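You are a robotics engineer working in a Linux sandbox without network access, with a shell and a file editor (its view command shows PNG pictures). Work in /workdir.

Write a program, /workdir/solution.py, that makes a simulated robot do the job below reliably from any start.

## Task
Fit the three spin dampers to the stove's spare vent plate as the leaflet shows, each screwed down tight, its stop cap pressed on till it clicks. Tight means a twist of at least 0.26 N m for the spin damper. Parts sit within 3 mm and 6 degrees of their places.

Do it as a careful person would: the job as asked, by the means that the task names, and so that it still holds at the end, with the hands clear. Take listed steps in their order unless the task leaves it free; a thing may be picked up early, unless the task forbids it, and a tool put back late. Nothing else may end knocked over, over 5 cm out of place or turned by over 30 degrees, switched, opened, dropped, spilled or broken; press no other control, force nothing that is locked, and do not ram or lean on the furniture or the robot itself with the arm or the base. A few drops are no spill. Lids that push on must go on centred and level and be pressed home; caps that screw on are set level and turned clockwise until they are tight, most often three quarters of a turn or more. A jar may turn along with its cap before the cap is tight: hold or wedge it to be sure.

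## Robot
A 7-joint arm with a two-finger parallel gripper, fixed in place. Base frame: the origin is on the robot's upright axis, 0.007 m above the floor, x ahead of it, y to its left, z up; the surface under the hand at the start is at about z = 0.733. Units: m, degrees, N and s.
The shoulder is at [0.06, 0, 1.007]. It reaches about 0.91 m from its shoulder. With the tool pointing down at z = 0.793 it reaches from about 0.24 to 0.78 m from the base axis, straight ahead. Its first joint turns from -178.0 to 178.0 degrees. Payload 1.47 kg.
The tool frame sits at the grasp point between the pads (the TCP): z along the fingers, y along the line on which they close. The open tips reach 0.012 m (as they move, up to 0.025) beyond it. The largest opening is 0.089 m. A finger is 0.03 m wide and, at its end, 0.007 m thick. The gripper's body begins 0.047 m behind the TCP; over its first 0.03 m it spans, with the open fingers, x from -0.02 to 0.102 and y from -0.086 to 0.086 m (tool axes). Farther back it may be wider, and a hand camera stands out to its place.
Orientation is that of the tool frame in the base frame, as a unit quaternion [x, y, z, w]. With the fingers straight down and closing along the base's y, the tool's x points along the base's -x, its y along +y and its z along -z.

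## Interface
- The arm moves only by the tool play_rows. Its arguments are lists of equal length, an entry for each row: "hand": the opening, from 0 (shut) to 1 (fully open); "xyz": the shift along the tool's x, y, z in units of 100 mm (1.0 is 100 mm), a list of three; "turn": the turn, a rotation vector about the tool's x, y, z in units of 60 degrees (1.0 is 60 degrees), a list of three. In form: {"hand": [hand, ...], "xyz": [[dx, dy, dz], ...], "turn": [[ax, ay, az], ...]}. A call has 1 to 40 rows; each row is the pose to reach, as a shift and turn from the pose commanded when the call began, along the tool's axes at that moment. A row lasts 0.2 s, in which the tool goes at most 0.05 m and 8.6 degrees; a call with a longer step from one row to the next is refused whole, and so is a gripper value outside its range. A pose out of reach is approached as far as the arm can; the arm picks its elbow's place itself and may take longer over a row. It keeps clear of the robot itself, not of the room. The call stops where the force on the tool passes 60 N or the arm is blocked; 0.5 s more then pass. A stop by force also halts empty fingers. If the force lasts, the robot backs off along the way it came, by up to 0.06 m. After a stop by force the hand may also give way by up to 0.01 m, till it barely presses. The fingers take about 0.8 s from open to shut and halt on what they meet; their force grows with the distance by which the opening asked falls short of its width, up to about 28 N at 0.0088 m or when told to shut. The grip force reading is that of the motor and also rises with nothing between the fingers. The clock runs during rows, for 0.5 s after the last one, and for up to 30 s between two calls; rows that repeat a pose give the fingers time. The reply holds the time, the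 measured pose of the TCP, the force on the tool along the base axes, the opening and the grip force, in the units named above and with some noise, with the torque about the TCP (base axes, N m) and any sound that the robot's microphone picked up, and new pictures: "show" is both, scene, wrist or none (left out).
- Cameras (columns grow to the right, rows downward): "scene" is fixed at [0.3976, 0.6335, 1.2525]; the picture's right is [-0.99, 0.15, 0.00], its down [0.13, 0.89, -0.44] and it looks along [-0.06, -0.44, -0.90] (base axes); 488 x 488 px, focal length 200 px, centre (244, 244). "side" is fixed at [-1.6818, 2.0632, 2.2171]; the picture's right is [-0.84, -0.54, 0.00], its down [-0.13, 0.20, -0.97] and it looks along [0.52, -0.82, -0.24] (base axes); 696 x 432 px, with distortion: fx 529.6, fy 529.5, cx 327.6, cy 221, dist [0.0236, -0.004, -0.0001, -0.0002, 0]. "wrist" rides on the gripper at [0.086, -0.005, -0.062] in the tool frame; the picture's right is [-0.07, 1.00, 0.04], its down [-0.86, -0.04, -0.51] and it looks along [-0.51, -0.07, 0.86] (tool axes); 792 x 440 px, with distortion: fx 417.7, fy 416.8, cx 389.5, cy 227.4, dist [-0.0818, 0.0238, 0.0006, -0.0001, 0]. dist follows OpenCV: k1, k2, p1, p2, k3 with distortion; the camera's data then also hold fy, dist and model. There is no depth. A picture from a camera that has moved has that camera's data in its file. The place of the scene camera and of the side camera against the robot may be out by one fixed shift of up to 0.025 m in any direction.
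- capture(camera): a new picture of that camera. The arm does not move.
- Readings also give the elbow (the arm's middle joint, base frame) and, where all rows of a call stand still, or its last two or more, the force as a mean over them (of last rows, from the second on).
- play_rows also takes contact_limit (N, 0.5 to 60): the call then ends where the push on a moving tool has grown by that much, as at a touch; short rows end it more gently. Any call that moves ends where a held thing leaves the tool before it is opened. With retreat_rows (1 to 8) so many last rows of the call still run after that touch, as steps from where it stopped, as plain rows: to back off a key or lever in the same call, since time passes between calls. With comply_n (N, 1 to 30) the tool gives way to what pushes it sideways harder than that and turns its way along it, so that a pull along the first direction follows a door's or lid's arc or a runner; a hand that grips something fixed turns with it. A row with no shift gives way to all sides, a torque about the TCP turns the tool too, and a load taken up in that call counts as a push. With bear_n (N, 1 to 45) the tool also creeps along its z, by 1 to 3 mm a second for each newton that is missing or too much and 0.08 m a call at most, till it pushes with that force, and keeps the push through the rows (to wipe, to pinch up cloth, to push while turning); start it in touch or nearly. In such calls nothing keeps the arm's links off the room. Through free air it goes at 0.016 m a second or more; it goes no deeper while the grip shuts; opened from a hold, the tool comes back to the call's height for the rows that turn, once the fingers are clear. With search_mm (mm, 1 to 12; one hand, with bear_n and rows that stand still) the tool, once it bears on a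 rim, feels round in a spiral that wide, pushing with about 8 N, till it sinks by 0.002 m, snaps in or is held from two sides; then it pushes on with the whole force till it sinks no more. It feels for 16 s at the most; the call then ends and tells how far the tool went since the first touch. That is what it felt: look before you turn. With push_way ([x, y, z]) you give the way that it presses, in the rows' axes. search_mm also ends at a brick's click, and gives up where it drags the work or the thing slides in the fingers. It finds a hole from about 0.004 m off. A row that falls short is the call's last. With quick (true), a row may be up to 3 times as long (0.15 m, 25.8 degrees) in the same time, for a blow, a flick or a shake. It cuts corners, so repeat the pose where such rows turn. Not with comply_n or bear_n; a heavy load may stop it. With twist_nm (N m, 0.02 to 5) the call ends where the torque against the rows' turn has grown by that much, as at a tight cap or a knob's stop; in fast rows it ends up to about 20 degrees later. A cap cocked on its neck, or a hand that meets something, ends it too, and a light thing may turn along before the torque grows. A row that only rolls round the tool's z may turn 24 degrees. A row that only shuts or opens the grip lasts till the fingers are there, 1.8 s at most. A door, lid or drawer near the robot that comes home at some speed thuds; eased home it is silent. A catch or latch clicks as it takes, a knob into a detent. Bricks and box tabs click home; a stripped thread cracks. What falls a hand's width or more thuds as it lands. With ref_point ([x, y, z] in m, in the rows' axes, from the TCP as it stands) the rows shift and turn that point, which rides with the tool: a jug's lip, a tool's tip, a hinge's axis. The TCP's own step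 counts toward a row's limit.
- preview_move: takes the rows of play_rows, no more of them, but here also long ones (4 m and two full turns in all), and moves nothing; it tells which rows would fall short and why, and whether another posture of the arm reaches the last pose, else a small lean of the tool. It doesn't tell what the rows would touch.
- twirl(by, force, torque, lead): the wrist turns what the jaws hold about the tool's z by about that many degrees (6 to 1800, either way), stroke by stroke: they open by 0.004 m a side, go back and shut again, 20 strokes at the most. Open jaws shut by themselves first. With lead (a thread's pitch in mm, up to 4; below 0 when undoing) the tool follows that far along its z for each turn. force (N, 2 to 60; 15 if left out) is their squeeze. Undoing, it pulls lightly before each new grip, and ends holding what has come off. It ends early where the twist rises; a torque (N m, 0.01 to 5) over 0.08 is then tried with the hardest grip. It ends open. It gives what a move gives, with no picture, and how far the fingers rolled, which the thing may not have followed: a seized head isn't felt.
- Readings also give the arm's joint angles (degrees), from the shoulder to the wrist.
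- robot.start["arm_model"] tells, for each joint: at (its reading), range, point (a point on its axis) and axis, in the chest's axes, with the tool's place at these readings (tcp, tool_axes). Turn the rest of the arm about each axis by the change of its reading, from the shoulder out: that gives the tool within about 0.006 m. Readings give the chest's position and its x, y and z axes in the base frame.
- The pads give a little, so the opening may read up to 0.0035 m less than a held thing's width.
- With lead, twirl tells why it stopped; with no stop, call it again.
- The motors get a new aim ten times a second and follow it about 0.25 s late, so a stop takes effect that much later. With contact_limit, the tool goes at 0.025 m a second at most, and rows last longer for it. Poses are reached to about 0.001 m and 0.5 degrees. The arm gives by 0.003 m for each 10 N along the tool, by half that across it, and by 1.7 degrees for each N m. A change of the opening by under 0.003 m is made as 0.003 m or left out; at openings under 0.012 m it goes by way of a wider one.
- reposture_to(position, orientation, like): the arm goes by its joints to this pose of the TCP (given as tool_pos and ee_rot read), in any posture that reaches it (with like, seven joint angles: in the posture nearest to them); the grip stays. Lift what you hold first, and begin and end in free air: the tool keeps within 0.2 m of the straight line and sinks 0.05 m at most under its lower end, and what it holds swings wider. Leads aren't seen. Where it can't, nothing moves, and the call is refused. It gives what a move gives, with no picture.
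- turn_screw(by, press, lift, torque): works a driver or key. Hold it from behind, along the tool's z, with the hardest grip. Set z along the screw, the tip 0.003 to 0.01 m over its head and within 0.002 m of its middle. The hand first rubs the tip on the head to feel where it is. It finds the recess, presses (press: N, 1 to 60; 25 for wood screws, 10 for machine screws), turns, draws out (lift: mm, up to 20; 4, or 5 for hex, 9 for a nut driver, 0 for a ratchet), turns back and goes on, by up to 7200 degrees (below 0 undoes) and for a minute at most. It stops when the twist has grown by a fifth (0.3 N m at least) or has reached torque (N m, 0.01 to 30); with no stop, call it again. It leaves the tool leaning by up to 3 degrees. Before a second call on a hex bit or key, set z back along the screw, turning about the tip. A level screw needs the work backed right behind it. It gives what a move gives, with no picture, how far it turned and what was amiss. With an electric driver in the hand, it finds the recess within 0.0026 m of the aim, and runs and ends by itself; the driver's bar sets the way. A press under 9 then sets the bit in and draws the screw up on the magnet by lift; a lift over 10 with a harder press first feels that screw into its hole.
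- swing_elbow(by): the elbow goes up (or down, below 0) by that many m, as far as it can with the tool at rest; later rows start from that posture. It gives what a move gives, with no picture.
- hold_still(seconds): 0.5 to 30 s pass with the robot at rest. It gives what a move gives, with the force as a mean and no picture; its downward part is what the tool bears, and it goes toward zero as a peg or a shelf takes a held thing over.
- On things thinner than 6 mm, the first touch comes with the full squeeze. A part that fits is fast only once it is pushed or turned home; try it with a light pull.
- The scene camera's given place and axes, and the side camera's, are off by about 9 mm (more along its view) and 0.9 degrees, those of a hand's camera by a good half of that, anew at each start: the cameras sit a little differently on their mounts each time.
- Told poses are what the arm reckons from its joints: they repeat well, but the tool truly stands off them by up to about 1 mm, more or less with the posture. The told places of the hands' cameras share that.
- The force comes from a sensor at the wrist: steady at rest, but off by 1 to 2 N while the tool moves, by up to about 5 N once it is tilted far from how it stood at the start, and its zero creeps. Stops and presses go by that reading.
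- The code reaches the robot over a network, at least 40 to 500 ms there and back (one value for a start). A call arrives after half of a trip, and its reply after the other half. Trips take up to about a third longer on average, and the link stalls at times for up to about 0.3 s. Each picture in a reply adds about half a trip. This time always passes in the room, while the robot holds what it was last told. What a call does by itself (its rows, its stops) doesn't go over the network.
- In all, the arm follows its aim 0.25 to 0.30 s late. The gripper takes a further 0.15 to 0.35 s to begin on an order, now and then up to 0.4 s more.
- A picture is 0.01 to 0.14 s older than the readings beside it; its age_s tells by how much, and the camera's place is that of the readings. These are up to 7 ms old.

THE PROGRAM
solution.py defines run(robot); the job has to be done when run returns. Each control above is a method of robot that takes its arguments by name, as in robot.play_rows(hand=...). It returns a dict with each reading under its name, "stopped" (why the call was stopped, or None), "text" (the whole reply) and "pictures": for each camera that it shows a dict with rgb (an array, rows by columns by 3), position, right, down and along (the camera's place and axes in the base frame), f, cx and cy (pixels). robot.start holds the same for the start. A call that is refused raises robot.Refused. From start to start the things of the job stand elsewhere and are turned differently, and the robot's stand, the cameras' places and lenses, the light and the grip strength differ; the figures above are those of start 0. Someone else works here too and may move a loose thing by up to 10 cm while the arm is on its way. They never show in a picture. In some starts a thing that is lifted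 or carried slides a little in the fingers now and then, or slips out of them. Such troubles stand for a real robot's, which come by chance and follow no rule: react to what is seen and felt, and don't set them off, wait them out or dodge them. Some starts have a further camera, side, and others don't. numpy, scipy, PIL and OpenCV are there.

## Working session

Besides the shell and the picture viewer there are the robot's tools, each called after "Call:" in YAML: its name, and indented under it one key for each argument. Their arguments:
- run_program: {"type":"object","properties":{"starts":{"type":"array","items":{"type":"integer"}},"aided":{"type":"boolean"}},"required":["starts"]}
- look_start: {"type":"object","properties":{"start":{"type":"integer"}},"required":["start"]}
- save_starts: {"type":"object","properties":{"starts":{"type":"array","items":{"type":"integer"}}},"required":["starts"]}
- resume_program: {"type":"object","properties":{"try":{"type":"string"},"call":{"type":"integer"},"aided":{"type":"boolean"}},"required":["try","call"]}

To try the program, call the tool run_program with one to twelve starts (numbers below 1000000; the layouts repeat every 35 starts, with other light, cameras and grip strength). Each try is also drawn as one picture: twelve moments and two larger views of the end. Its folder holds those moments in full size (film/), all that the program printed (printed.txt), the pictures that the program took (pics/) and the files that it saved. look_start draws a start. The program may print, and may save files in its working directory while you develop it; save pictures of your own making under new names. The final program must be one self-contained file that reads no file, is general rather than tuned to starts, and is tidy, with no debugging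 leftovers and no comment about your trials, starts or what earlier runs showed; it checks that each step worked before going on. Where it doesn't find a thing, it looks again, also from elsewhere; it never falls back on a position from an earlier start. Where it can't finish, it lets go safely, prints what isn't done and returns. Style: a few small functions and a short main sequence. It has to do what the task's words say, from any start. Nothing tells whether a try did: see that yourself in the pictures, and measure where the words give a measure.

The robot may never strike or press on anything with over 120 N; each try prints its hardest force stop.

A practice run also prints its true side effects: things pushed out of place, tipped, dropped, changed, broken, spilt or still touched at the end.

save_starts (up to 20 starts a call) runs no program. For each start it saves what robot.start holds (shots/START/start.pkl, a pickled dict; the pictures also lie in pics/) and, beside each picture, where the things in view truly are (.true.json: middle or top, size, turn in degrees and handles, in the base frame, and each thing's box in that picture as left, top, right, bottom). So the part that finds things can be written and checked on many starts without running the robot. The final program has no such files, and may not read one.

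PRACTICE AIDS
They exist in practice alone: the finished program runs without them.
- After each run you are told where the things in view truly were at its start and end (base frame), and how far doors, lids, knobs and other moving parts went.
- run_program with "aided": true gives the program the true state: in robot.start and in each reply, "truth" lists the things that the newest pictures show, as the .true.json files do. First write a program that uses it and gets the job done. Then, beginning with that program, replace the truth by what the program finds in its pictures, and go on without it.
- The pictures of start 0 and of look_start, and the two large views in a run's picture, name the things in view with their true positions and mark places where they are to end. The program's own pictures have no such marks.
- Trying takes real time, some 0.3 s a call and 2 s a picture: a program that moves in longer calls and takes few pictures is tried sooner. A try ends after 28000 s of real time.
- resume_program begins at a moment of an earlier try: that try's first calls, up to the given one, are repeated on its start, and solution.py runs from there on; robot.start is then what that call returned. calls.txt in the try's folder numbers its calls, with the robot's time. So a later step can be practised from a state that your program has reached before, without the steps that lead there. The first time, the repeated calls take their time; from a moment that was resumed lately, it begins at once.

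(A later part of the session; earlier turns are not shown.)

Call:
run_program:
  starts: [35,38,42,51,52,53,55,57]
  aided: true

```text
start 35: the program ran to its end; ended at 2095 s after 934 calls; force stops 0; side effects: none; picture: runs/022_start35/film.png
truly, at the start (base frame, m): vent plate middle [0.597, 0.336, 0.786], turned -53.0 degrees; spark screen middle [0.658, 0.098, 0.75], turned 48.0 degrees; brass collar middle [0.377, 0.345, 0.738], turned -140.0 degrees; spark screen middle [0.748, 0.178, 0.75], turned -86.0 degrees; brass collar middle [0.48, 0.248, 0.738], turned -16.0 degrees; spark screen middle [0.824, 0.104, 0.75], turned -117.0 degrees; brass collar middle [0.467, 0.295, 0.75], turned -114.0 degrees; spin damper middle [0.317, 0.408, 0.756], turned 96.0 degrees; stop cap middle [0.425, 0.352, 0.753], turned 51.0 degrees; spin damper middle [0.397, 0.608, 0.761], turned -135.0 degrees; stop cap middle [0.508, 0.279, 0.753], turned -124.0 degrees; spin damper middle [0.25, 0.575, 0.758], turned 66.0 degrees; stop cap middle [0.508, 0.195, 0.741], turned 12.0 degrees
truly, at the end (base frame, m): vent plate middle [0.598, 0.336, 0.786], turned -53.0 degrees; spark screen middle [0.658, 0.256, 0.775], turned 118.0 degrees; spark screen middle [0.539, 0.417, 0.775], turned -85.0 degrees; spark screen middle [0.599, 0.336, 0.775], turned -4.0 degrees; spin damper middle [0.658, 0.256, 0.792], turned 100.0 degrees; stop cap middle [0.539, 0.417, 0.826], turned -57.0 degrees; spin damper middle [0.539, 0.417, 0.792], turned -38.0 degrees; stop cap middle [0.658, 0.256, 0.826], turned 34.0 degrees; spin damper middle [0.598, 0.336, 0.792], turned 13.0 degrees; stop cap middle [0.598, 0.336, 0.826], turned 80.0 degrees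; damper parts board middle [0.566, 0.332, 0.739], turned -48.0 degrees; damper leaflet middle [0.833, 0.437, 0.866], turned -45.0 degrees
truly, parts that move: brown mailer left front ear turns from 90 (shut) to 0 (open) degrees: -0 at the start, -0 to -0 on the way, -0 at the end; brown mailer front wall turns from 90 (shut) to 0 (open) degrees: 0 at the start, 0 to 0 on the way, 0 at the end; brown mailer left outer wall turns from 90 (shut) to 0 (open) degrees: -0 at the start, -0 to -0 on the way, -0 at the end; brown mailer back wall turns from 90 (shut) to 0 (open) degrees: -0 at the start, -0 to -0 on the way, -0 at the end; brown mailer left inner wall turns from 90 (shut) to 0 (open) degrees: -0 at the start, -0 to -0 on the way, -0 at the end; brown mailer left lid wing turns from 90 (shut) to 0 (open) degrees: 0 at the start, 0 to 0 on the way, 0 at the end
fitted 12 ['the stop cap has been moved']

start 38: the program ran to its end; ended at 2178 s after 1019 calls; force stops 0; side effects: none; picture: runs/022_start38/film.png
truly, at the start (base frame, m): vent plate middle [0.412, 0.546, 0.785], turned -38.0 degrees; spark screen middle [0.556, 0.278, 0.749], turned -87.0 degrees; brass collar middle [0.401, 0.335, 0.737], turned -129.0 degrees; spark screen middle [0.662, 0.395, 0.749], turned -141.0 degrees; brass collar middle [0.316, 0.496, 0.749], turned -57.0 degrees; spark screen middle [0.676, 0.289, 0.749], turned -118.0 degrees; brass collar middle [0.39, 0.373, 0.749], turned 60.0 degrees; spin damper middle [0.172, 0.606, 0.76], turned 159.0 degrees; stop cap middle [0.315, 0.391, 0.741], turned 80.0 degrees; spin damper middle [0.15, 0.816, 0.757], turned 84.0 degrees; stop cap middle [0.269, 0.512, 0.752], turned -8.0 degrees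; spin damper middle [0.081, 0.683, 0.76], turned 76.0 degrees; stop cap middle [0.476, 0.372, 0.752], turned -52.0 degrees; damper parts board middle [0.4, 0.507, 0.738], turned -40.0 degrees
truly, at the end (base frame, m): vent plate middle [0.412, 0.546, 0.785], turned -38.0 degrees; spark screen middle [0.492, 0.484, 0.774], turned 8.0 degrees; spark screen middle [0.412, 0.545, 0.774], turned -164.0 degrees; spark screen middle [0.334, 0.608, 0.774], turned 174.0 degrees; spin damper middle [0.333, 0.607, 0.791], turned -157.0 degrees; stop cap middle [0.412, 0.546, 0.825], turned 51.0 degrees; spin damper middle [0.412, 0.546, 0.791], turned 105.0 degrees; stop cap middle [0.333, 0.607, 0.825], turned -7.0 degrees; spin damper middle [0.491, 0.484, 0.791], turned -114.0 degrees; stop cap middle [0.491, 0.484, 0.825], turned 58.0 degrees; damper parts board middle [0.401, 0.507, 0.738], turned -40.0 degrees; damper leaflet middle [0.644, 0.684, 0.865], turned -32.0 degrees
truly, parts that move: brown mailer front wall turns from 90 (shut) to 0 (open) degrees: 0 at the start, 0 to 0 on the way, 0 at the end; brown mailer left outer wall turns from 90 (shut) to 0 (open) degrees: -0 at the start, -0 to -0 on the way, -0 at the end; brown mailer left inner wall turns from 90 (shut) to 0 (open) degrees: -0 at the start, -0 to -0 on the way, -0 at the end
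fitted 12 ['the spark screen has been moved', 'the part slipped out of the finger', 'the part slipped out of the finger']

start 42: the program ran to its end; ended at 2101 s after 946 calls; force stops 0; side effects: none; picture: runs/022_start42/film.png
truly, at the start (base frame, m): vent plate middle [0.597, 0.414, 0.806], turned -50.0 degrees; spark screen middle [0.713, 0.108, 0.765], turned 98.0 degrees; brass collar middle [0.368, 0.383, 0.753], turned 161.0 degrees; spark screen middle [0.656, 0.18, 0.765], turned 105.0 degrees; brass collar middle [0.49, 0.332, 0.765], turned -61.0 degrees; spark screen middle [0.817, 0.146, 0.765], turned -99.0 degrees; brass collar middle [0.52, 0.315, 0.765], turned -135.0 degrees; spin damper middle [0.317, 0.495, 0.777], turned -128.0 degrees; stop cap middle [0.451, 0.338, 0.757], turned 108.0 degrees; spin damper middle [0.452, 0.594, 0.777], turned 141.0 degrees; stop cap middle [0.5, 0.36, 0.769], turned -129.0 degrees; spin damper middle [0.342, 0.655, 0.777], turned 25.0 degrees; stop cap middle [0.59, 0.258, 0.769], turned 115.0 degrees; damper parts board middle [0.563, 0.395, 0.754], turned -45.0 degrees
truly, at the end (base frame, m): vent plate middle [0.596, 0.413, 0.806], turned -50.0 degrees; spin damper middle [0.596, 0.413, 0.812], turned -2.0 degrees; stop cap middle [0.596, 0.413, 0.851], turned -177.0 degrees; spin damper middle [0.668, 0.326, 0.812], turned 168.0 degrees; stop cap middle [0.524, 0.499, 0.851], turned -59.0 degrees; spin damper middle [0.524, 0.499, 0.812], turned 37.0 degrees; stop cap middle [0.668, 0.326, 0.851], turned -46.0 degrees; damper parts board middle [0.563, 0.395, 0.754], turned -45.0 degrees; damper leaflet middle [0.679, 0.652, 0.88], turned -40.0 degrees
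fitted 12 ['the brass collar has been moved']

start 51: the program ran to its end; ended at 1943 s after 921 calls; force stops 0; side effects: none; picture: runs/022_start51/film.png
truly, at the start (base frame, m): vent plate middle [0.507, 0.486, 0.805], turned -49.0 degrees; spark screen middle [0.603, 0.159, 0.765], turned 34.0 degrees; brass collar middle [0.284, 0.477, 0.753], turned 30.0 degrees; spark screen middle [0.66, 0.298, 0.765], turned -92.0 degrees; brass collar middle [0.372, 0.456, 0.765], turned -133.0 degrees; spark screen middle [0.743, 0.262, 0.765], turned 48.0 degrees; brass collar middle [0.337, 0.449, 0.765], turned -58.0 degrees; spin damper middle [0.209, 0.545, 0.773], turned -95.0 degrees; stop cap middle [0.402, 0.391, 0.768], turned 19.0 degrees; spin damper middle [0.33, 0.665, 0.777], turned 17.0 degrees; stop cap middle [0.438, 0.402, 0.768], turned 101.0 degrees; spin damper middle [0.149, 0.719, 0.773], turned 120.0 degrees; stop cap middle [0.441, 0.291, 0.757], turned -159.0 degrees; damper parts board middle [0.471, 0.459, 0.754], turned -47.0 degrees
truly, at the end (base frame, m): vent plate middle [0.507, 0.486, 0.805], turned -49.0 degrees; spark screen middle [0.58, 0.402, 0.792], turned 123.0 degrees; spark screen middle [0.435, 0.569, 0.792], turned -75.0 degrees; spark screen middle [0.507, 0.485, 0.792], turned 136.0 degrees; spin damper middle [0.58, 0.402, 0.811], turned -28.0 degrees; stop cap middle [0.435, 0.569, 0.849], turned -96.0 degrees; spin damper middle [0.435, 0.569, 0.811], turned 21.0 degrees; stop cap middle [0.58, 0.402, 0.849], turned -20.0 degrees; spin damper middle [0.507, 0.486, 0.811], turned 162.0 degrees; stop cap middle [0.507, 0.486, 0.849], turned 73.0 degrees; damper parts board middle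 [0.471, 0.458, 0.754], turned -47.0 degrees; damper leaflet middle [0.677, 0.655, 0.881], turned -43.0 degrees
truly, parts that move: brown mailer front wall turns from 90 (shut) to 0 (open) degrees: 0 at the start, 0 to 0 on the way, 0 at the end; brown mailer back wall turns from 90 (shut) to 0 (open) degrees: -0 at the start, -0 to -0 on the way, -0 at the end; brown mailer right inner wall turns from 90 (shut) to 0 (open) degrees: 0 at the start, 0 to 0 on the way, 0 at the end; brown mailer right outer wall turns from 90 (shut) to 0 (open) degrees: -0 at the start, -0 to -0 on the way, -0 at the end; brown mailer left outer wall turns from 90 (shut) to 0 (open) degrees: -0 at the start, -0 to -0 on the way, -0 at the end; brown mailer left inner wall turns from 90 (shut) to 0 (open) degrees: 0 at the start, 0 to 0 on the way, 0 at the end; brown mailer left front ear turns from 90 (shut) to 0 (open) degrees: -0 at the start, -0 to -0 on the way, -0 at the end; brown mailer lid turns from 90 (shut) to 0 (open) degrees: -0 at the start, -0 to -0 on the way, -0 at the end
fitted 12 []

start 52: the program ran to its end; ended at 1981 s after 939 calls; force stops 0; side effects: none; picture: runs/022_start52/film.png
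truly, at the start (base frame, m): vent plate middle [0.518, 0.331, 0.789], turned -50.0 degrees; spark screen middle [0.603, 0.105, 0.753], turned -176.0 degrees; spark screen middle [0.782, 0.066, 0.75], turned 91.0 degrees; brass collar middle [0.417, 0.234, 0.752], turned -3.0 degrees; spark screen middle [0.696, 0.008, 0.753], turned -154.0 degrees; brass collar middle [0.439, 0.291, 0.752], turned -74.0 degrees; spin damper middle [0.187, 0.486, 0.76], turned -50.0 degrees; stop cap middle [0.48, 0.156, 0.755], turned 153.0 degrees; spin damper middle [0.385, 0.525, 0.763], turned -77.0 degrees; stop cap middle [0.395, 0.197, 0.743], turned 29.0 degrees; spin damper middle [0.291, 0.656, 0.758], turned -52.0 degrees; stop cap middle [0.507, 0.085, 0.744], turned 101.0 degrees; damper parts board middle [0.488, 0.306, 0.741], turned -50.0 degrees; damper leaflet middle [0.754, 0.404, 0.868], turned -48.0 degrees
truly, at the end (base frame, m): vent plate middle [0.519, 0.331, 0.789], turned -50.0 degrees; spark screen middle [0.454, 0.409, 0.778], turned 149.0 degrees; spin damper middle [0.519, 0.331, 0.795], turned -8.0 degrees; stop cap middle [0.584, 0.252, 0.83], turned 135.0 degrees; spin damper middle [0.454, 0.409, 0.795], turned 121.0 degrees; stop cap middle [0.519, 0.331, 0.83], turned 16.0 degrees; spin damper middle [0.584, 0.252, 0.795], turned -15.0 degrees; stop cap middle [0.454, 0.409, 0.83], turned 40.0 degrees; damper parts board middle [0.489, 0.306, 0.741], turned -50.0 degrees; damper leaflet middle [0.754, 0.404, 0.868], turned -48.0 degrees
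truly, parts that move: brown mailer front wall turns from 90 (shut) to 0 (open) degrees: 0 at the start, 0 to 0 on the way, 0 at the end; brown mailer right inner wall turns from 90 (shut) to 0 (open) degrees: 0 at the start, 0 to 0 on the way, 0 at the end; brown mailer left outer wall turns from 90 (shut) to 0 (open) degrees: -0 at the start, -0 to -0 on the way, -0 at the end; brown mailer left back ear turns from 90 (shut) to 0 (open) degrees: 0 at the start, 0 to 0 on the way, 0 at the end; brown mailer back wall turns from 90 (shut) to 0 (open) degrees: -0 at the start, -0 to -0 on the way, -0 at the end; brown mailer left inner wall turns from 90 (shut) to 0 (open) degrees: 0 at the start, 0 to 0 on the way, 0 at the end; brown mailer left front ear turns from 90 (shut) to 0 (open) degrees: -0 at the start, -0 to -0 on the way, -0 at the end; brown mailer right outer wall turns from 90 (shut) to 0 (open) degrees: -0 at the start, -0 to -0 on the way, -0 at the end
fitted 12 ['the fingers did not get the brass ']

start 53: the program ran to its end; ended at 1946 s after 870 calls; force stops 0; side effects: none; picture: runs/022_start53/film.png
truly, at the start (base frame, m): vent plate middle [0.59, 0.291, 0.801], turned -58.0 degrees; spark screen middle [0.644, 0.003, 0.764], turned -8.0 degrees; spark screen middle [0.736, 0.112, 0.764], turned 143.0 degrees; brass collar middle [0.476, 0.224, 0.763], turned 158.0 degrees; spark screen middle [0.852, -0.035, 0.752], turned 22.0 degrees; spin damper middle [0.342, 0.355, 0.772], turned 30.0 degrees; stop cap middle [0.428, 0.23, 0.755], turned 128.0 degrees; spin damper middle [0.419, 0.541, 0.775], turned -179.0 degrees; stop cap middle [0.545, 0.18, 0.767], turned 156.0 degrees; spin damper middle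 [0.29, 0.51, 0.775], turned -66.0 degrees; stop cap middle [0.585, 0.023, 0.755], turned 139.0 degrees
truly, at the end (base frame, m): vent plate middle [0.59, 0.291, 0.801], turned -58.0 degrees; spark screen middle [0.645, 0.201, 0.79], turned 176.0 degrees; spark screen middle [0.536, 0.379, 0.79], turned 112.0 degrees; spark screen middle [0.59, 0.291, 0.79], turned 64.0 degrees; spin damper middle [0.59, 0.291, 0.807], turned 130.0 degrees; stop cap middle [0.59, 0.291, 0.843], turned 115.0 degrees; spin damper middle [0.536, 0.379, 0.807], turned 78.0 degrees; spin damper middle [0.644, 0.202, 0.807], turned 30.0 degrees; stop cap middle [0.536, 0.379, 0.843], turned 88.0 degrees; damper parts board middle [0.559, 0.277, 0.753], turned -52.0 degrees; damper leaflet middle [0.806, 0.451, 0.879], turned -50.0 degrees
truly, parts that move: brown mailer right outer wall turns from 90 (shut) to 0 (open) degrees: -0 at the start, -0 to -0 on the way, -0 at the end; brown mailer front wall turns from 90 (shut) to 0 (open) degrees: 0 at the start, 0 to 0 on the way, 0 at the end
fitted 12 []

start 55: the program ran to its end; ended at 2147 s after 957 calls; force stops 0; side effects: none; picture: runs/022_start55/film.png
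truly, at the start (base frame, m): vent plate middle [0.57, 0.456, 0.793], turned -42.0 degrees; spark screen middle [0.652, 0.186, 0.753], turned -147.0 degrees; spark screen middle [0.815, 0.217, 0.753], turned -14.0 degrees; brass collar middle [0.469, 0.392, 0.753], turned -162.0 degrees; spark screen middle [0.755, 0.102, 0.753], turned -51.0 degrees; brass collar middle [0.492, 0.36, 0.753], turned -115.0 degrees; spin damper middle [0.335, 0.499, 0.765], turned 19.0 degrees; stop cap middle [0.52, 0.322, 0.757], turned -156.0 degrees; spin damper middle [0.401, 0.608, 0.765], turned 148.0 degrees; stop cap middle [0.396, 0.418, 0.757], turned -111.0 degrees; spin damper middle [0.315, 0.699, 0.765], turned 105.0 degrees; stop cap middle [0.588, 0.281, 0.757], turned 135.0 degrees; damper parts board middle [0.544, 0.427, 0.742], turned -42.0 degrees
truly, at the end (base frame, m): vent plate middle [0.57, 0.455, 0.793], turned -42.0 degrees; spark screen middle [0.488, 0.528, 0.781], turned -155.0 degrees; spark screen middle [0.57, 0.455, 0.781], turned 34.0 degrees; spark screen middle [0.653, 0.381, 0.781], turned 42.0 degrees; spin damper middle [0.653, 0.382, 0.799], turned -72.0 degrees; stop cap middle [0.57, 0.455, 0.837], turned -54.0 degrees; spin damper middle [0.488, 0.528, 0.799], turned -114.0 degrees; stop cap middle [0.488, 0.528, 0.837], turned 163.0 degrees; spin damper middle [0.57, 0.455, 0.799], turned 27.0 degrees; damper parts board middle [0.545, 0.427, 0.742], turned -42.0 degrees; damper leaflet middle [0.69, 0.62, 0.869], turned -43.0 degrees
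truly, parts that move: brown mailer front wall turns from 90 (shut) to 0 (open) degrees: 0 at the start, 0 to 0 on the way, 0 at the end; brown mailer right outer wall turns from 90 (shut) to 0 (open) degrees: -0 at the start, -0 to -0 on the way, -0 at the end
fitted 12 ['the brass collar has been moved']

start 57: the program ran to its end; ended at 1964 s after 930 calls; force stops 0; side effects: none; picture: runs/022_start57/film.png
truly, at the start (base frame, m): vent plate middle [0.481, 0.378, 0.803], turned -41.0 degrees; spark screen middle [0.636, 0.119, 0.764], turned -3.0 degrees; brass collar middle [0.235, 0.384, 0.752], turned -72.0 degrees; spark screen middle [0.661, 0.234, 0.764], turned -66.0 degrees; brass collar middle [0.301, 0.34, 0.755], turned -37.0 degrees; spark screen middle [0.739, 0.182, 0.764], turned 29.0 degrees; brass collar middle [0.373, 0.328, 0.763], turned -178.0 degrees; spin damper middle [0.171, 0.456, 0.772], turned 127.0 degrees; stop cap middle [0.409, 0.267, 0.767], turned -76.0 degrees; spin damper middle [0.303, 0.559, 0.775], turned 132.0 degrees; stop cap middle [0.409, 0.324, 0.767], turned -171.0 degrees; spin damper middle [0.27, 0.664, 0.775], turned 79.0 degrees; stop cap middle [0.582, 0.164, 0.767], turned 42.0 degrees; damper parts board middle [0.453, 0.367, 0.752], turned -42.0 degrees
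truly, at the end (base frame, m): vent plate middle [0.48, 0.379, 0.803], turned -41.0 degrees; spark screen middle [0.564, 0.307, 0.791], turned 92.0 degrees; spark screen middle [0.396, 0.452, 0.791], turned -47.0 degrees; spark screen middle [0.48, 0.38, 0.791], turned 151.0 degrees; spin damper middle [0.564, 0.307, 0.81], turned 17.0 degrees; stop cap middle [0.48, 0.379, 0.848], turned 97.0 degrees; spin damper middle [0.396, 0.452, 0.81], turned -112.0 degrees; spin damper middle [0.48, 0.379, 0.81], turned -62.0 degrees; stop cap middle [0.396, 0.452, 0.848], turned 121.0 degrees; damper parts board middle [0.453, 0.367, 0.752], turned -42.0 degrees; damper leaflet middle [0.621, 0.584, 0.879], turned -51.0 degrees
truly, parts that move: brown mailer front wall turns from 90 (shut) to 0 (open) degrees: 0 at the start, 0 to 0 on the way, 0 at the end; brown mailer right inner wall turns from 90 (shut) to 0 (open) degrees: 0 at the start, 0 to 0 on the way, 0 at the end; brown mailer right outer wall turns from 90 (shut) to 0 (open) degrees: -0 at the start, -0 to -0 on the way, -0 at the end; brown mailer left outer wall turns from 90 (shut) to 0 (open) degrees: -0 at the start, -0 to -0 on the way, -0 at the end; brown mailer left inner wall turns from 90 (shut) to 0 (open) degrees: 0 at the start, 0 to 0 on the way, 0 at the end; brown mailer left front ear turns from 90 (shut) to 0 (open) degrees: -0 at the start, -0 to -0 on the way, -0 at the end
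fitted 12 ['the spin damper has been moved']
```

```bash
cd /workdir && python lg.py 022
```

```text
start35 111 lean15; 864 !stop cap has been moved 
start38 121 !spark screen has been moved; 161 thud stopped in row ; 161 !part slipped out of fingers; 364 thud stopped: the he; 364 !part slipped out of fingers; 662 lean35; 927 lean170; 952 lean80 
start42 40 lean15; 220 !brass collar has been moved 
start51 75 lean5; 429 lean10; 748 bear; 827 lean125; 852 lean30 
start52 110 lean15; 224 !fingers did not get brass collar; 501 bear; 503 search; 840 bear; 872 lean35 
start53 111 lean20; 779 lean90; 804 lean30 
start55 42 lean20; 137 lean10; 247 !brass collar has been moved; 634 lean10 
start57 225 lean90; 250 lean85; 326 !spin damper has been moved; 507 bear; 509 search; 900 bear 
```

```bash
cd /workdir && ls && ls runs | tail -20 && wc -l src/*.py && cat mk.sh
```

```text
__pycache__
base.py
cal.py
collect.py
dev.py
ed.py
ik.py
lab.py
lg.py
log.txt
ls_truth.py
mk.sh
mont.py
pics
runs
sheet.py
shots
shp.py
solution.py
src
src_017
src_018
start0
summ.py
t_bench.py
t_cal.py
t_cand.py
t_cand2.py
t_case.py
t_chain.py
t_drop.py
t_drop2.py
t_fp.py
t_grip.py
t_grip2.py
t_held.py
t_ik.py
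t_loc.py
t_plate.py
t_search.py
t_seen.py
t_start.py
t_surv.py
t_surv2.py
018_start26
019_start1
019_start12
019_start33
019_start5
019_start8
019_start9
020_start8
021_start16
021_start17
021_start18
021_start3
022_start35
022_start38
022_start42
022_start51
022_start52
022_start53
022_start55
022_start57
  107 src/a_head.py
  139 src/b_arm.py
  146 src/c_view.py
  228 src/d_fit.py
  293 src/e_bench.py
  130 src/f_plan.py
  265 src/g_act.py
   39 src/x_collect.py
   77 src/x_debug.py
   23 src/x_drop.py
 1447 total
#!/bin/bash
cd /workdir; cat src/[a-w]_*.py > solution.py; [ "$1" = final ] || cat src/x_debug.py >> solution.py; python -m py_compile solution.py && wc -l solution.py
```

```bash
cd /workdir && cat src/a_head.py src/b_arm.py src/c_view.py
```

```text
"""Builds the stove vent: on each stud a spark screen, a collar, a spin damper and a stop cap.

Lengths are in mm and angles in degrees. Poses are 4 x 4 matrices in the base frame.
The sizes of the kit are nominal: all of them are multiplied by the scale measured on the plate.
"""
from contextlib import suppress
from copy import copy
from dataclasses import dataclass, replace
from functools import cached_property, lru_cache, partial
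from itertools import product

import cv2
import numpy as np
from numpy.linalg import inv, norm
from scipy.optimize import least_squares
from scipy.spatial.transform import Rotation

WIDEST = 89.0
SHOULDER = np.array([60.0, 0.0, 1007.0])
ROUGH_TABLE_HEIGHT = 740.0
BOARD_THICKNESS = 11.5
STUD_HEIGHT = 60.0
APPROACH = 40.0
LEAD = 1.25    # of the studs' thread
TIGHT = 0.36   # N m; the job asks for 0.26
ATTEMPTS = 8


class Setback(Exception):
    """A step did not work, but may when it is tried again after a new look."""


# ---------------------------------------------------------------- geometry

def frame(position, rotation=None):
    pose = np.eye(4)
    pose[:3, 3] = position
    if rotation is not None:
        pose[:3, :3] = rotation.as_matrix()
    return pose


def shift(x=0.0, y=0.0, z=0.0):
    return frame([x, y, z])


def turn(x=0.0, y=0.0, z=0.0):
    return frame(0, Rotation.from_rotvec([x, y, z], degrees=True))


def scaled(scale):
    return np.diag([scale, scale, scale, 1.0])


def rigid(pose):
    return pose @ scaled(1 / norm(pose[:3, 2]))


def slid(pose, numbers):
    return pose @ shift(*numbers[:2]) @ turn(z=numbers[2])


def turn_of(pose):
    return Rotation.from_matrix(pose[:3, :3]).as_rotvec(degrees=True)


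def origin(pose):
    return pose[:3, 3]


def moved(pose, points):
    return np.asarray(points) @ pose[:3, :3].T + pose[:3, 3]


def heading(vector):
    return np.degrees(np.arctan2(vector[1], vector[0]))


def tilt(pose):
    return np.degrees(np.arccos(np.clip(rigid(pose)[2, 2], -1, 1)))


def slant(tool):
    return 180 - tilt(tool)


def pointing(point, roll=0.0, lean=0.0):
    """The tool pointing down at a point; with no roll its camera is on the far side."""
    return shift(*point) @ turn(z=heading(point - SHOULDER)) @ turn(y=-lean) @ turn(x=180) @ turn(z=roll)


def roll_of(pose):
    across = (turn(z=-heading(origin(pose) - SHOULDER)) @ pose)[:3, 1]
    return heading([-across[1], -across[0]])


def halfway(first, second):
    lean = Rotation.align_vectors([(first + second)[:3, 2]], [[0, 0, -1]])[0]
    middle = pointing(origin(first + second) / 2, (roll_of(first) + roll_of(second)) / 2)
    return frame(origin(middle), lean * Rotation.from_matrix(middle[:3, :3]))


def tip_depth(opening):
    """How far the finger tips reach beyond the tool's centre point."""
    return np.sqrt(55 ** 2 - (opening / 2 - 8.5) ** 2) - 30


# ---------------------------------------------------------------- the arm

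class Arm:
    """Moves the tool and keeps track of the pose and the opening last commanded."""

    def __init__(self, robot):
        self.robot, self.reply = robot, robot.start
        self.model = {key: np.array(value) for key, value in robot.start["arm_model"].items()}
        self.pose, self.opening = self.measured, WIDEST
        self.camera = inv(self.pose) @ View(robot.start["pictures"]["wrist"], self.pose, WIDEST).told
        self.free_height, self.clicks = ROUGH_TABLE_HEIGHT + 200, 0

    @property
    def measured(self):
        return frame(1000 * np.array(self.reply["tool_pos"]), Rotation.from_quat(self.reply["ee_rot"]))

    @property
    def width(self):
        return 1000 * self.reply["width"]

    def holds(self, width):
        """Whether the fingers have shut on a thing this wide; their pads give a little."""
        return -3.7 < self.width - width < 1.5

    def forward(self, joints):
        """At these joint angles: the tool's pose, the joints' axes and a point on each of them."""
        model, link = self.model, shift(z=SHOULDER[2])
        turns = Rotation.from_rotvec(model["axis"] * (joints - model["at"])[:, None], degrees=True)
        axes, points = [], []
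        for axis, point, matrix in zip(model["axis"], 1000 * model["point"], turns.as_matrix()):
            axes.append(link[:3, :3] @ axis)
            points.append(moved(link, point))
            link[:3, 3] = moved(link, point - matrix @ point)
            link[:3, :3] = link[:3, :3] @ matrix
        pose = link @ frame(1000 * model["tcp"], Rotation.from_matrix(model["tool_axes"].T))
        return pose, np.array(axes), np.array(points)

    def posture(self, pose):
        """Joint angles with the elbow up that reach the pose, or None."""
        easy = np.array([heading(origin(pose) - SHOULDER), 10, 0, 115, 0, 55, roll_of(pose)])
        freedom = np.array([1, 1, 0.15, 1, 0.4, 1, 1])
        joints = easy.copy()
        for _ in range(20):
            now, axes, points = self.forward(joints)
            rates = np.c_[np.radians(np.cross(axes, origin(now) - points)), axes].T
            miss = np.r_[origin(pose) - origin(now), turn_of(pose @ inv(now))]
            step = freedom * (np.linalg.pinv(rates * freedom) @ (miss + rates @ (joints - easy))) + easy - joints
            if norm(miss) < 0.3 and norm(step) < 2:
                low, high = self.model["range"].T
                return joints if all(joints > low + 5) and all(joints < high - 5) and 31 < joints[3] < 165 else None
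            joints += step * min(1, 30 / norm(step))
        return None

    def call(self, control, **arguments):
        try:
            self.reply = control(**arguments)
        except self.robot.Refused as refusal:
            raise Setback(f"the robot refused a move ({refusal})") from refusal
        self.clicks += "snap" in self.reply["text"]
        return self.reply

    def go(self, pose=None, opening=None, step=30.0, swing=8.0, rest=0, **options):
        """Moves in a straight line, by so much a row; tells whether it came all the way."""
        start, pose = self.pose, self.pose if pose is None else pose
        self.opening = self.opening if opening is None else min(opening, WIDEST)
        way = np.r_[origin(inv(start) @ pose), turn_of(inv(start) @ pose)]
        count = int(np.clip(np.ceil(max(norm(way[:3]) / step, norm(way[3:]) / swing)), 1, 40 - rest))
        rows = np.minimum(np.arange(1, count + rest + 1) / count, 1)[:, None] * way
        self.call(self.robot.play_rows, hand=[self.opening / WIDEST] * len(rows),
                  xyz=(rows[:, :3] / 100).tolist(), turn=(rows[:, 3:] / 60).tolist(), **options)
        stopped, self.pose = self.reply["stopped"], pose
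        if "measured one" in self.reply["text"] or "bear_n" in options:
            self.pose = self.measured
        elif stopped:
            gone = inv(start) @ self.measured
            way = way * (way @ np.r_[origin(gone), turn_of(gone)]) / max(way @ way, 1e-9)
            self.pose = start @ shift(*way[:3]) @ turn(*way[3:])
        self.check_hold()
        return not stopped

    def check_hold(self):
        if "left the tool" in self.reply["text"]:
            raise Setback("the part slipped out of the fingers")

    def move(self, pose, **options):
        if not self.go(pose, **options):
            raise Setback("the hand met something on its way")

    def swing_to(self, pose):
        """Goes to a pose by the joints, or along straight lines where the arm finds no way for that."""
        joints = self.posture(pose)
        if joints is None:
            raise Setback("a pose is out of reach")
        try:
            self.call(self.robot.reposture_to, position=(origin(pose) / 1000).tolist(), like=joints.tolist(),
                      orientation=Rotation.from_matrix(pose[:3, :3]).as_quat().tolist())
        except Setback:
            self.move(halfway(self.pose, pose), swing=6)
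            self.move(pose, swing=6)
        self.pose = self.measured if self.reply["stopped"] else pose
        self.check_hold()
        if self.reply["stopped"]:
            raise Setback("the arm was stopped on its way")

    def over(self, pose, height):
        """The pose raised to a height, and drawn in as far as the reach there asks for."""
        raised = shift(z=max(0, height - pose[2, 3])) @ pose
        inward = -turn(z=heading(origin(pose) - SHOULDER))[:3, 0]
        nearby = (shift(*inward * way) @ raised for way in range(0, 200, 15))
        return next((pose for pose in nearby if self.posture(pose) is not None), raised)

    def above(self, pose, *others):
        """The pose raised into free air, the higher the more it or the others slant."""
        return self.over(pose, self.free_height + 0.7 * max(map(slant, (pose, *others))))

    def rise(self, height=None):
        height = height or self.free_height
        if self.pose[2, 3] < height - 5:
            self.move(self.over(self.pose, height))

    def travel(self, pose):
        """Goes to a pose by way of the free air over the work."""
        if norm(origin(pose) - origin(self.pose)) < 5 and pose[2, 3] > self.free_height - 60:
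            return self.swing_to(pose)
        overhead = self.above(pose, self.pose)
        self.rise(self.above(self.pose, pose)[2, 3])
        self.swing_to(overhead)
        over_studs = self.over(pose, self.above(pose)[2, 3] - 50)
        if not np.allclose(over_studs, self.pose, atol=0.01):
            self.move(over_studs, rest=1)
        if not np.allclose(pose, self.pose, atol=0.01):
            self.move(pose, step=5, rest=1, contact_limit=8)

    def look(self, pose=None):
        if pose is not None:
            self.travel(pose)
        return View(self.robot.capture(camera="wrist")["pictures"]["wrist"], self.measured, self.width)


# ---------------------------------------------------------------- pictures

def hand_blocks(opening):
    """The hand as boxes in the tool frame: a range of x, of y and of z for each."""
    inner, tip = opening / 2, tip_depth(opening)
    finger = [((-15, 15), (inner, inner + 7), (tip - 12, tip)),
              ((-15, 15), (inner, inner + 11), (tip - 40, tip - 12)),
              ((-18, 18), (inner, inner + 25), (-47, tip - 40))]
    body = [((-20, 20), (-86, 86), (-77, -47)), ((20, 108), (-40, 40), (-100, -47)), ((-42, 42), (-55, 55), (-240, -77))]
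    return finger + [(x, (-y[1], -y[0]), z) for x, y, z in finger] + body


def sample(image, pixels):
    return cv2.remap(image, pixels.astype(np.float32), None, cv2.INTER_LINEAR)


def disc(diameter):
    return cv2.getStructuringElement(cv2.MORPH_ELLIPSE, (int(diameter) | 1,) * 2)


def edge_field(image):
    """Per pixel the direction of a colour edge of either sign, and of a rise in blue."""
    tone = np.log(image + 12)
    slope = (cv2.Sobel(tone, -1, 1, 0) + 1j * cv2.Sobel(tone, -1, 0, 1)) / 8
    either = (slope ** 2).mean(2) / ((abs(slope) ** 2).mean(2) + 0.025 ** 2)
    rising = slope[..., 2] / np.hypot(abs(slope[..., 2]), 0.05)
    return np.dstack([either.real, either.imag, rising.real, rising.imag]).astype(np.float32)


def edge_votes(field, pixels, normals, signed, size):
    """How well edge points agree with an edge field, for each shift of them within a size."""
    weights = np.c_[(normals[:, 0] ** 2 - normals[:, 1] ** 2) * ~signed, 2 * normals.prod(1) * ~signed,
                    normals * signed[:, None]].astype(np.float32)
    cells = np.round(pixels).astype(int)
    corner = cells.min(0)
    patch = cv2.warpAffine(field, np.c_[np.eye(2), -corner], tuple(map(int, cells.max(0) - corner + size)))
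    votes = sum(patch[v:v + size[1], u:u + size[0]] @ weight for (u, v), weight in zip(cells - corner, weights))
    return votes / len(cells)


class View:
    """A picture of the hand's camera. Mount is the measured error of that camera's told place."""
    mount = np.eye(4)

    def __init__(self, picture, tool, opening):
        self.lens = {key: picture[key] for key in ("f", "fy", "cx", "cy", "dist")}
        axes = np.transpose([picture["right"], picture["down"], picture["along"]])
        self.told = frame(1000 * np.array(picture["position"]), Rotation.from_matrix(axes))
        self.image = cv2.GaussianBlur(picture["rgb"].astype(np.float32), (0, 0), 0.7)
        self.clear = np.pad(np.ones_like(self.image[4:-4, 4:-4, 0]), 4)
        for block in hand_blocks(opening)[:6]:
            self.hide(moved(tool, list(product(*(np.array(block) + [-2, 2])))))

    @property
    def pose(self):
        return self.told @ self.mount

    @cached_property
    def field(self):
        return cv2.GaussianBlur(edge_field(self.image) * self.clear[..., None], (0, 0), 1.0)

    def hide(self, points):
        cv2.fillConvexPoly(self.clear, cv2.convexHull(self.project(points).astype(np.int32)), 0)

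    def changes_since(self, earlier):
        """The view with a mask for its picture: where it differs from an earlier one from the same place."""
        ratio, view = np.log((self.image + 12) / (earlier.image + 12)), copy(self)
        differs = norm(ratio - np.median(ratio, (0, 1)), axis=2) > 0.2
        view.image = cv2.morphologyEx(differs.astype(np.float32), cv2.MORPH_OPEN, disc(3))
        return view

    def project(self, points):
        seen = moved(inv(self.pose), points)
        x, y = (seen[..., i] / np.maximum(seen[..., 2], 5) for i in (0, 1))
        k1, k2, p1, p2, _ = self.lens["dist"]
        r2 = np.minimum(x * x + y * y, 4)
        gain = 1 + k1 * r2 + k2 * r2 * r2 + 2 * (p1 * y + p2 * x)
        return np.stack([self.lens["f"] * (x * gain + p2 * r2) + self.lens["cx"],
                         self.lens["fy"] * (y * gain + p1 * r2) + self.lens["cy"]], -1)

    def flattened(self, grid):
        """The picture on a grid of points, and which of them it shows."""
        pixels = self.project(grid)
        return sample(self.image, pixels), sample(self.clear, pixels) > 0.99

    def trace(self, marks):
        """For outline marks: their pixels, their normals, and whether these point from dark to light."""
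        pixels, onward, dark = self.project(marks).transpose(1, 0, 2)
        normals = (onward - pixels)[:, ::-1] * [1, -1]
        normals /= norm(normals, axis=1, keepdims=True) + 1e-12
        side = ((pixels - dark) * normals).sum(1)
        return pixels, normals * np.where(side < 0, -1, 1)[:, None], abs(side) > 0.3

    def edges(self, marks, reach):
        """The edge near each mark: its pixel, normal, distance and clearness (NaN where hidden)."""
        pixels, normals, signed = self.trace(marks)
        steps = np.arange(-reach - 1.5, reach + 1.6, 0.25)
        profile = sample(self.image, pixels[:, None] + normals[:, None] * steps[:, None])
        slope, steps = profile[:, 4:] - profile[:, :-4], steps[2:-2]
        wrong_way = signed[:, None] & (slope[..., 2] < 0) & (slope.sum(2) < 0)
        strength = norm(slope, axis=2) * ~wrong_way / (profile.mean((1, 2))[:, None] + 12)
        best = np.argmax(strength * np.exp(-0.7 * (steps / reach) ** 2), axis=1)
        weight = strength ** 4 * (abs(steps - steps[best, None]) <= 1) + 1e-20
        distance = (weight * steps).sum(1) / weight.sum(1)
        peak = strength[np.arange(len(best)), best]
        clearness = np.where(sample(self.clear, pixels[None])[0] > 0.99, peak ** 2 / (peak ** 2 + 0.05 ** 2), np.nan)
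        return pixels + normals * distance[:, None], normals, distance, clearness


def plane_grid(pose, half_length, half_width, step):
    x, y = np.meshgrid(np.arange(-half_length, half_length, step), np.arange(-half_width, half_width, step))
    return moved(pose, np.dstack([x, y, 0 * x]))


def peaks(response, grid, spacing, least):
    """The grid points where a response has a peak, the highest first, and its values there."""
    top = (response >= cv2.dilate(response, np.ones((spacing, spacing)))) & (response > least)
    order = np.argsort(-response[top])
    return grid[top][order], response[top][order]


def blueness(image):
    return np.log((image[..., 2] + 12) / (image[..., 0] + 12))


def circles(image, shown, radius, dark=False):
    """How much of a circle of that radius, a dark one if so asked, shows round each pixel."""
    angles = np.linspace(0, 2 * np.pi, 64, endpoint=False)
    normals = np.c_[np.cos(angles), np.sin(angles)]
    field = edge_field(image) * cv2.erode(shown.astype(np.uint8), None)[..., None]
    votes = edge_votes(field, radius * normals, normals, np.full(64, dark), shown.shape[::-1])
    return cv2.GaussianBlur(votes, (0, 0), 0.8)


def blobs(mask, shown, radius):
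    return cv2.GaussianBlur(mask * shown, (0, 0), 0.6 * radius)


def dark_spots(image, shown, radius):
    """How clearly a small round thing, darker in blue than all that runs along the grid, shows at each pixel."""
    tone, length = np.log(image[..., 2] * shown + 12), int(5.5 * radius) | 1
    depth = shown * np.min([cv2.morphologyEx(tone, cv2.MORPH_BLACKHAT, np.ones(bar)) for bar in ((1, length), (length, 1))], 0)
    spot = cv2.GaussianBlur(depth, (0, 0), 0.55 * radius) - cv2.GaussianBlur(depth, (0, 0), 1.6 * radius)
    return np.sqrt(np.maximum(spot, 0)) * circles(np.dstack([100 * np.exp(-depth)] * 3), shown, radius, dark=True)
```

```bash
cd /workdir && cat src/d_fit.py
```

```text
# ---------------------------------------------------------------- outlines
# An outline is an array of marks. A mark is three points: one on an edge, the next one along
# that edge, and one on its dark side (the first again where either side may be the darker).

def circle(radius, z=0.0, count=24, dark=False):
    angles = np.linspace(0, 2 * np.pi, count, endpoint=False)[:, None] + [0, 0.01, 0]
    radii = np.array([radius, radius, 0 if dark else radius])
    return np.stack([radii * np.cos(angles), radii * np.sin(angles), z + 0 * angles], -1)


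def line(start, end, count=5):
    shares = (np.arange(count)[:, None] + 0.5) / count + [0, 0.001, 0]
    return start + shares[..., None] * np.subtract(end, start)


def rectangle(x, y, z, corner, count):
    half = np.vstack([line([corner - x, y, z], [x - corner, y, z], 2 * count),
                      line([x, corner - y, z], [x, y - corner, z], count)])
    return np.vstack([half, moved(turn(z=180), half)])


def turned_outline(profile, eye):
    """What an eye sees of a convex turned part, given as (radius, height) from its foot's middle up."""
    profile, marks = np.array(profile, float), []
    outward = np.diff(profile, axis=0)[:, ::-1] * [1, -1]
    middle = [0, 0, profile[-1, 1] / 2]
    for i, (radius, z) in enumerate(profile[1:-1]):
        rim = circle(radius, z, int(3.5 * radius))
        facing = np.c_[rim[:, 0, :2] @ eye[:2] / radius - radius, eye[2] - rim[:, 0, 2]] @ outward[i:i + 2].T > 0
        rim[facing[:, 0] != facing[:, 1], 2] = middle
        marks.append(rim[facing.any(1)])
        across, up = outward[i + 1]
        grazing = (across * radius - up * (eye[2] - z)) / (across * norm(eye[:2]) + 1e-9)
        for side in (-1, 1) if abs(grazing) < 1 else ():
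            flank = line([radius, 0, z], np.insert(profile[i + 2], 1, 0), int(0.5 * across) + 1)
            flank[:, 2] = middle
            marks.append(moved(turn(z=heading(eye) + side * np.degrees(np.arccos(grazing))), flank))
    return np.vstack(marks)


def screen_outline(eye):
    if eye[2] < 0:
        return np.vstack([circle(34, 0.5, 60), circle(4.25, 0, 36)])
    return np.vstack([circle(34, 1.5, 48), circle(9, 11), circle(4.25, 11, dark=True)])


def collar_outline(eye):
    bore = [circle(4.25, z, 16) for z, seen in ((0, eye[2] < -20), (10, eye[2] > 30)) if seen]
    return np.vstack([turned_outline([(0, 0), (8.5, 0), (8.5, 10), (0, 10)], eye), *bore])


DOME = shift(z=7) @ np.diag([42, 42, 13, 1])  # makes a damper's dome of the unit ball


def dome_outline(eye):
    eye = moved(inv(DOME), eye)
    facing = turn(z=heading(eye)) @ turn(y=heading([eye[2], norm(eye[:2])]))
    return moved(DOME @ facing, circle(np.sqrt(1 - 1 / (eye @ eye)), 1 / norm(eye), 48))


def behind_dome(points, eye):
    points, eye = moved(inv(DOME), points), moved(inv(DOME), eye)
    return norm(np.cross(points, eye), axis=1) < 0.98 * norm(points - eye, axis=1)


def damper_outline(eye):
    wing = np.vstack([line([11, side, 33], [23, side, 33]) for side in (-2.6, 2.6)])
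    top = np.vstack([circle(9.5, 33), circle(4.15, 33, dark=True), *(moved(turn(z=way), wing) for way in range(0, 360, 90))])
    return np.vstack([dome_outline(eye), top if eye[2] > 33 else top[48:][~behind_dome(top[48:, 0], eye)]])


def cap_outline(eye):
    bore = [circle(4.1, 0, 16, dark=True)] if eye[2] < -20 else []
    return np.vstack([turned_outline([(0, 0), (8, 0), (8, 13), (4, 17), (0, 17)], eye), *bore])


STUDS = np.array([[-105.0, 0, 0], [105.0, 0, 0], [0.0, 0, 0]])
VENTS = np.array([stud + 21 * turn(z=angle)[:3, 0] for angle in (210, 330, 90) for stud in STUDS])


def vents_outline(eye):
    return np.vstack([circle(10.4, 0, 16, dark=True) + vent for vent in VENTS])


def plate_outline(covered, eye):
    """The plate's edge and its rings; on the covered studs a damper shows in place of the ring."""
    feet = STUDS[covered] + [0, 0, DAMPER.seat]
    marks = np.vstack([rectangle(156.3, 48.2, -1.1, 12, 10), *(circle(41, 4.5, 48) + stud for stud in STUDS),
                       *(dome_outline(eye - foot) + foot for foot in feet)])
    for foot in feet:
        marks = marks[~behind_dome(marks[:, 0] - foot, eye - foot)]
    return np.vstack([marks, *(circle(9.5, 33) + foot for foot in feet)])


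# ---------------------------------------------------------------- fitting outlines to pictures

def marks_for(outline, pose, view):
    return moved(pose, outline(origin(inv(pose) @ view.pose)))


def agreement(outline, pose, views):
    """The share of an outline that the pictures bear out."""
    found = [view.edges(marks_for(outline, pose, view), 2.5) for view in views]
    shares = np.concatenate([clearness * np.exp(-0.5 * distance ** 2) for _, _, distance, clearness in found])
    return np.nansum(shares) / max(np.isfinite(shares).sum(), 20)


def roughly_matched(view, marks, reach):
    """Like View.edges, but with all marks shifted together to where they fit best."""
    pixels, normals, signed = view.trace(marks)
    votes = edge_votes(view.field, pixels - reach, normals, signed, (2 * reach + 1,) * 2)
    return pixels + cv2.minMaxLoc(votes)[3] - reach, normals, None, np.ones(len(marks))


def refine(outline, place, doubts, views, reaches=(4, 3, 2, 2)):
    """The numbers for which the pose place(numbers) lays an outline on the edges in the pictures."""
    numbers = np.zeros(len(doubts))
    for reach in reaches:
        pose, pairs = place(numbers), []
        for view in views:
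            marks = marks_for(outline, pose, view)
            pixels, normals, _, clearness = view.edges(marks, reach) if reach < 15 else roughly_matched(view, marks, reach)
            pairs.append((view, moved(inv(pose), marks[:, 0]), pixels, normals * np.nan_to_num(clearness)[:, None]))

        def misfit(trial):
            pose = place(trial)
            return np.concatenate([((view.project(moved(pose, points)) - pixels) * normals).sum(1)
                                   for view, points, pixels, normals in pairs] + [trial / doubts])

        numbers = least_squares(misfit, numbers, loss="cauchy", f_scale=reach / 5, x_scale=doubts, max_nfev=8).x
    return numbers


def best_shifts(outline, poses, views, span):
    """The poses, each shifted within a span to where it fits the pictures best; the best come first."""
    steps = np.linspace(-span, span, 33)
    offsets = np.stack(np.meshgrid(steps, steps, steps), -1).reshape(33, -1, 3)
    centre, ranked = origin(poses[0]), []
    shifts = [view.project(centre + offsets) - view.project(centre) for view in views]
    for pose in poses:
        total = 0
        for view, pixel_shifts in zip(views, shifts):
            reach = min(int(abs(pixel_shifts).max()) + 1, 60)
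            pixels, normals, signed = view.trace(marks_for(outline, pose, view))
            votes = edge_votes(view.field, pixels - reach, normals, signed, (2 * reach + 1,) * 2)
            total = total + sample(votes, pixel_shifts + reach)
        ranked.append((total.max(), shift(*offsets.reshape(-1, 3)[total.argmax()]) @ pose))
    return [pose for _, pose in sorted(ranked, key=lambda entry: -entry[0])]


def match_pattern(response, grid, pattern):
    """The scaled pose that lays a flat pattern of points on peaks of a response, and how well."""
    points = peaks(response, grid, 7, 0.05)[0][:60]
    axes = np.linalg.pinv([grid[0, 1] - grid[0, 0], grid[1, 0] - grid[0, 0]])
    best = (np.eye(4), 0)
    for first, second in product(points, points):
        scale = norm(second - first) / norm(pattern[1] - pattern[0])
        if 0.85 < scale < 1.15:
            pose = shift(*first) @ turn(z=heading(second - first)) @ scaled(scale) @ shift(*-pattern[0])
            values = sample(response, (moved(pose, pattern) - grid[0, 0])[None] @ axes)
            best = max(best, (pose, (values.mean() + values.min()) / 2), key=lambda entry: entry[1])
    return best


# ---------------------------------------------------------------- the parts

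@dataclass(frozen=True)
class Kind:
    name: str
    outline: callable
    body: tuple           # the cylinders that make it up, as (radius, height)
    hold: float           # the height at which it is held
    width: float          # at that height
    seat: float           # the height of its foot over the vents when it is fitted
    rights_itself: float  # from up to this tilt
    tilts: tuple          # how it mostly lies
    spins: tuple = (0,)

    @property
    def radius(self):
        return self.body[0][0]

    @property
    def height(self):
        return self.body[-1][1]

    @property
    def small(self):
        return self.radius < 15

    @cached_property
    def rims(self):
        return np.vstack([circle(radius, z)[:, 0] for radius, height in self.body for z in (0, height)])


SCREEN = Kind("spark screen", screen_outline, ((34, 2), (9, 11)), 7.7, 18, 0, 71, (0, 10, 20))
COLLAR = Kind("brass collar", collar_outline, ((8.5, 10),), 6, 17, 11, 41, (0, 45, 90))
DAMPER = Kind("spin damper", damper_outline, ((42, 11), (36, 15), (30, 17), (27, 33)), 25, 54, 6.8, 46, (0, 10), range(0, 90, 9))
CAP = Kind("stop cap", cap_outline, ((8, 13), (4, 17)), 8, 16, 51, 31, (0, 45, 90, 135, 180))
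KINDS = (SCREEN, COLLAR, DAMPER, CAP)  # in the leaflet's order
FREE_SEAT = {DAMPER: 14.5, CAP: 52}  # where they stop before they are screwed or pressed home


def attitudes(kind, tilts):
    """Turns that cover the ways a part lies with these tilts."""
    return [turn(*angle * turn(z=way)[:3, 0]) @ turn(z=spin) for angle in tilts for spin in kind.spins
            for way in range(0, 360, 360 if angle % 180 == 0 else 60 if angle < 30 else 30 if kind.small else 15)]


def locate(kind, scale, point, views, span, trials=20, tilts=None, known=()):
    """The part of this kind, with its middle near a point and not a known one, that fits the pictures best."""
    body = scaled(scale) @ shift(z=-kind.height / 2)
    guesses = [shift(*point) @ attitude @ body for attitude in attitudes(kind, tilts or kind.tilts)]
    parts = [settle(kind, guess, views) for guess in best_shifts(kind.outline, guesses, views, span)[:trials]]
    new = [part for part in parts if not any(part.same_as(other) for other in known)]
    return max(new, key=lambda part: part.agreement, default=Part(kind, guesses[0], 0))


def settle(kind, guess, views):
    def place(numbers):
        middle = shift(z=kind.height / 2)
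        return guess @ middle @ shift(*numbers[:3]) @ turn(*numbers[3:]) @ inv(middle)

    doubts = [5, 5, 5, 20, 20, 20][:6 if kind is DAMPER else 5]
    pose = place(refine(kind.outline, place, doubts, views, (4, 3, 2, 2) if kind.small else (6, 4, 3, 2, 2)))
    return Part(kind, pose, agreement(kind.outline, pose, views))
```

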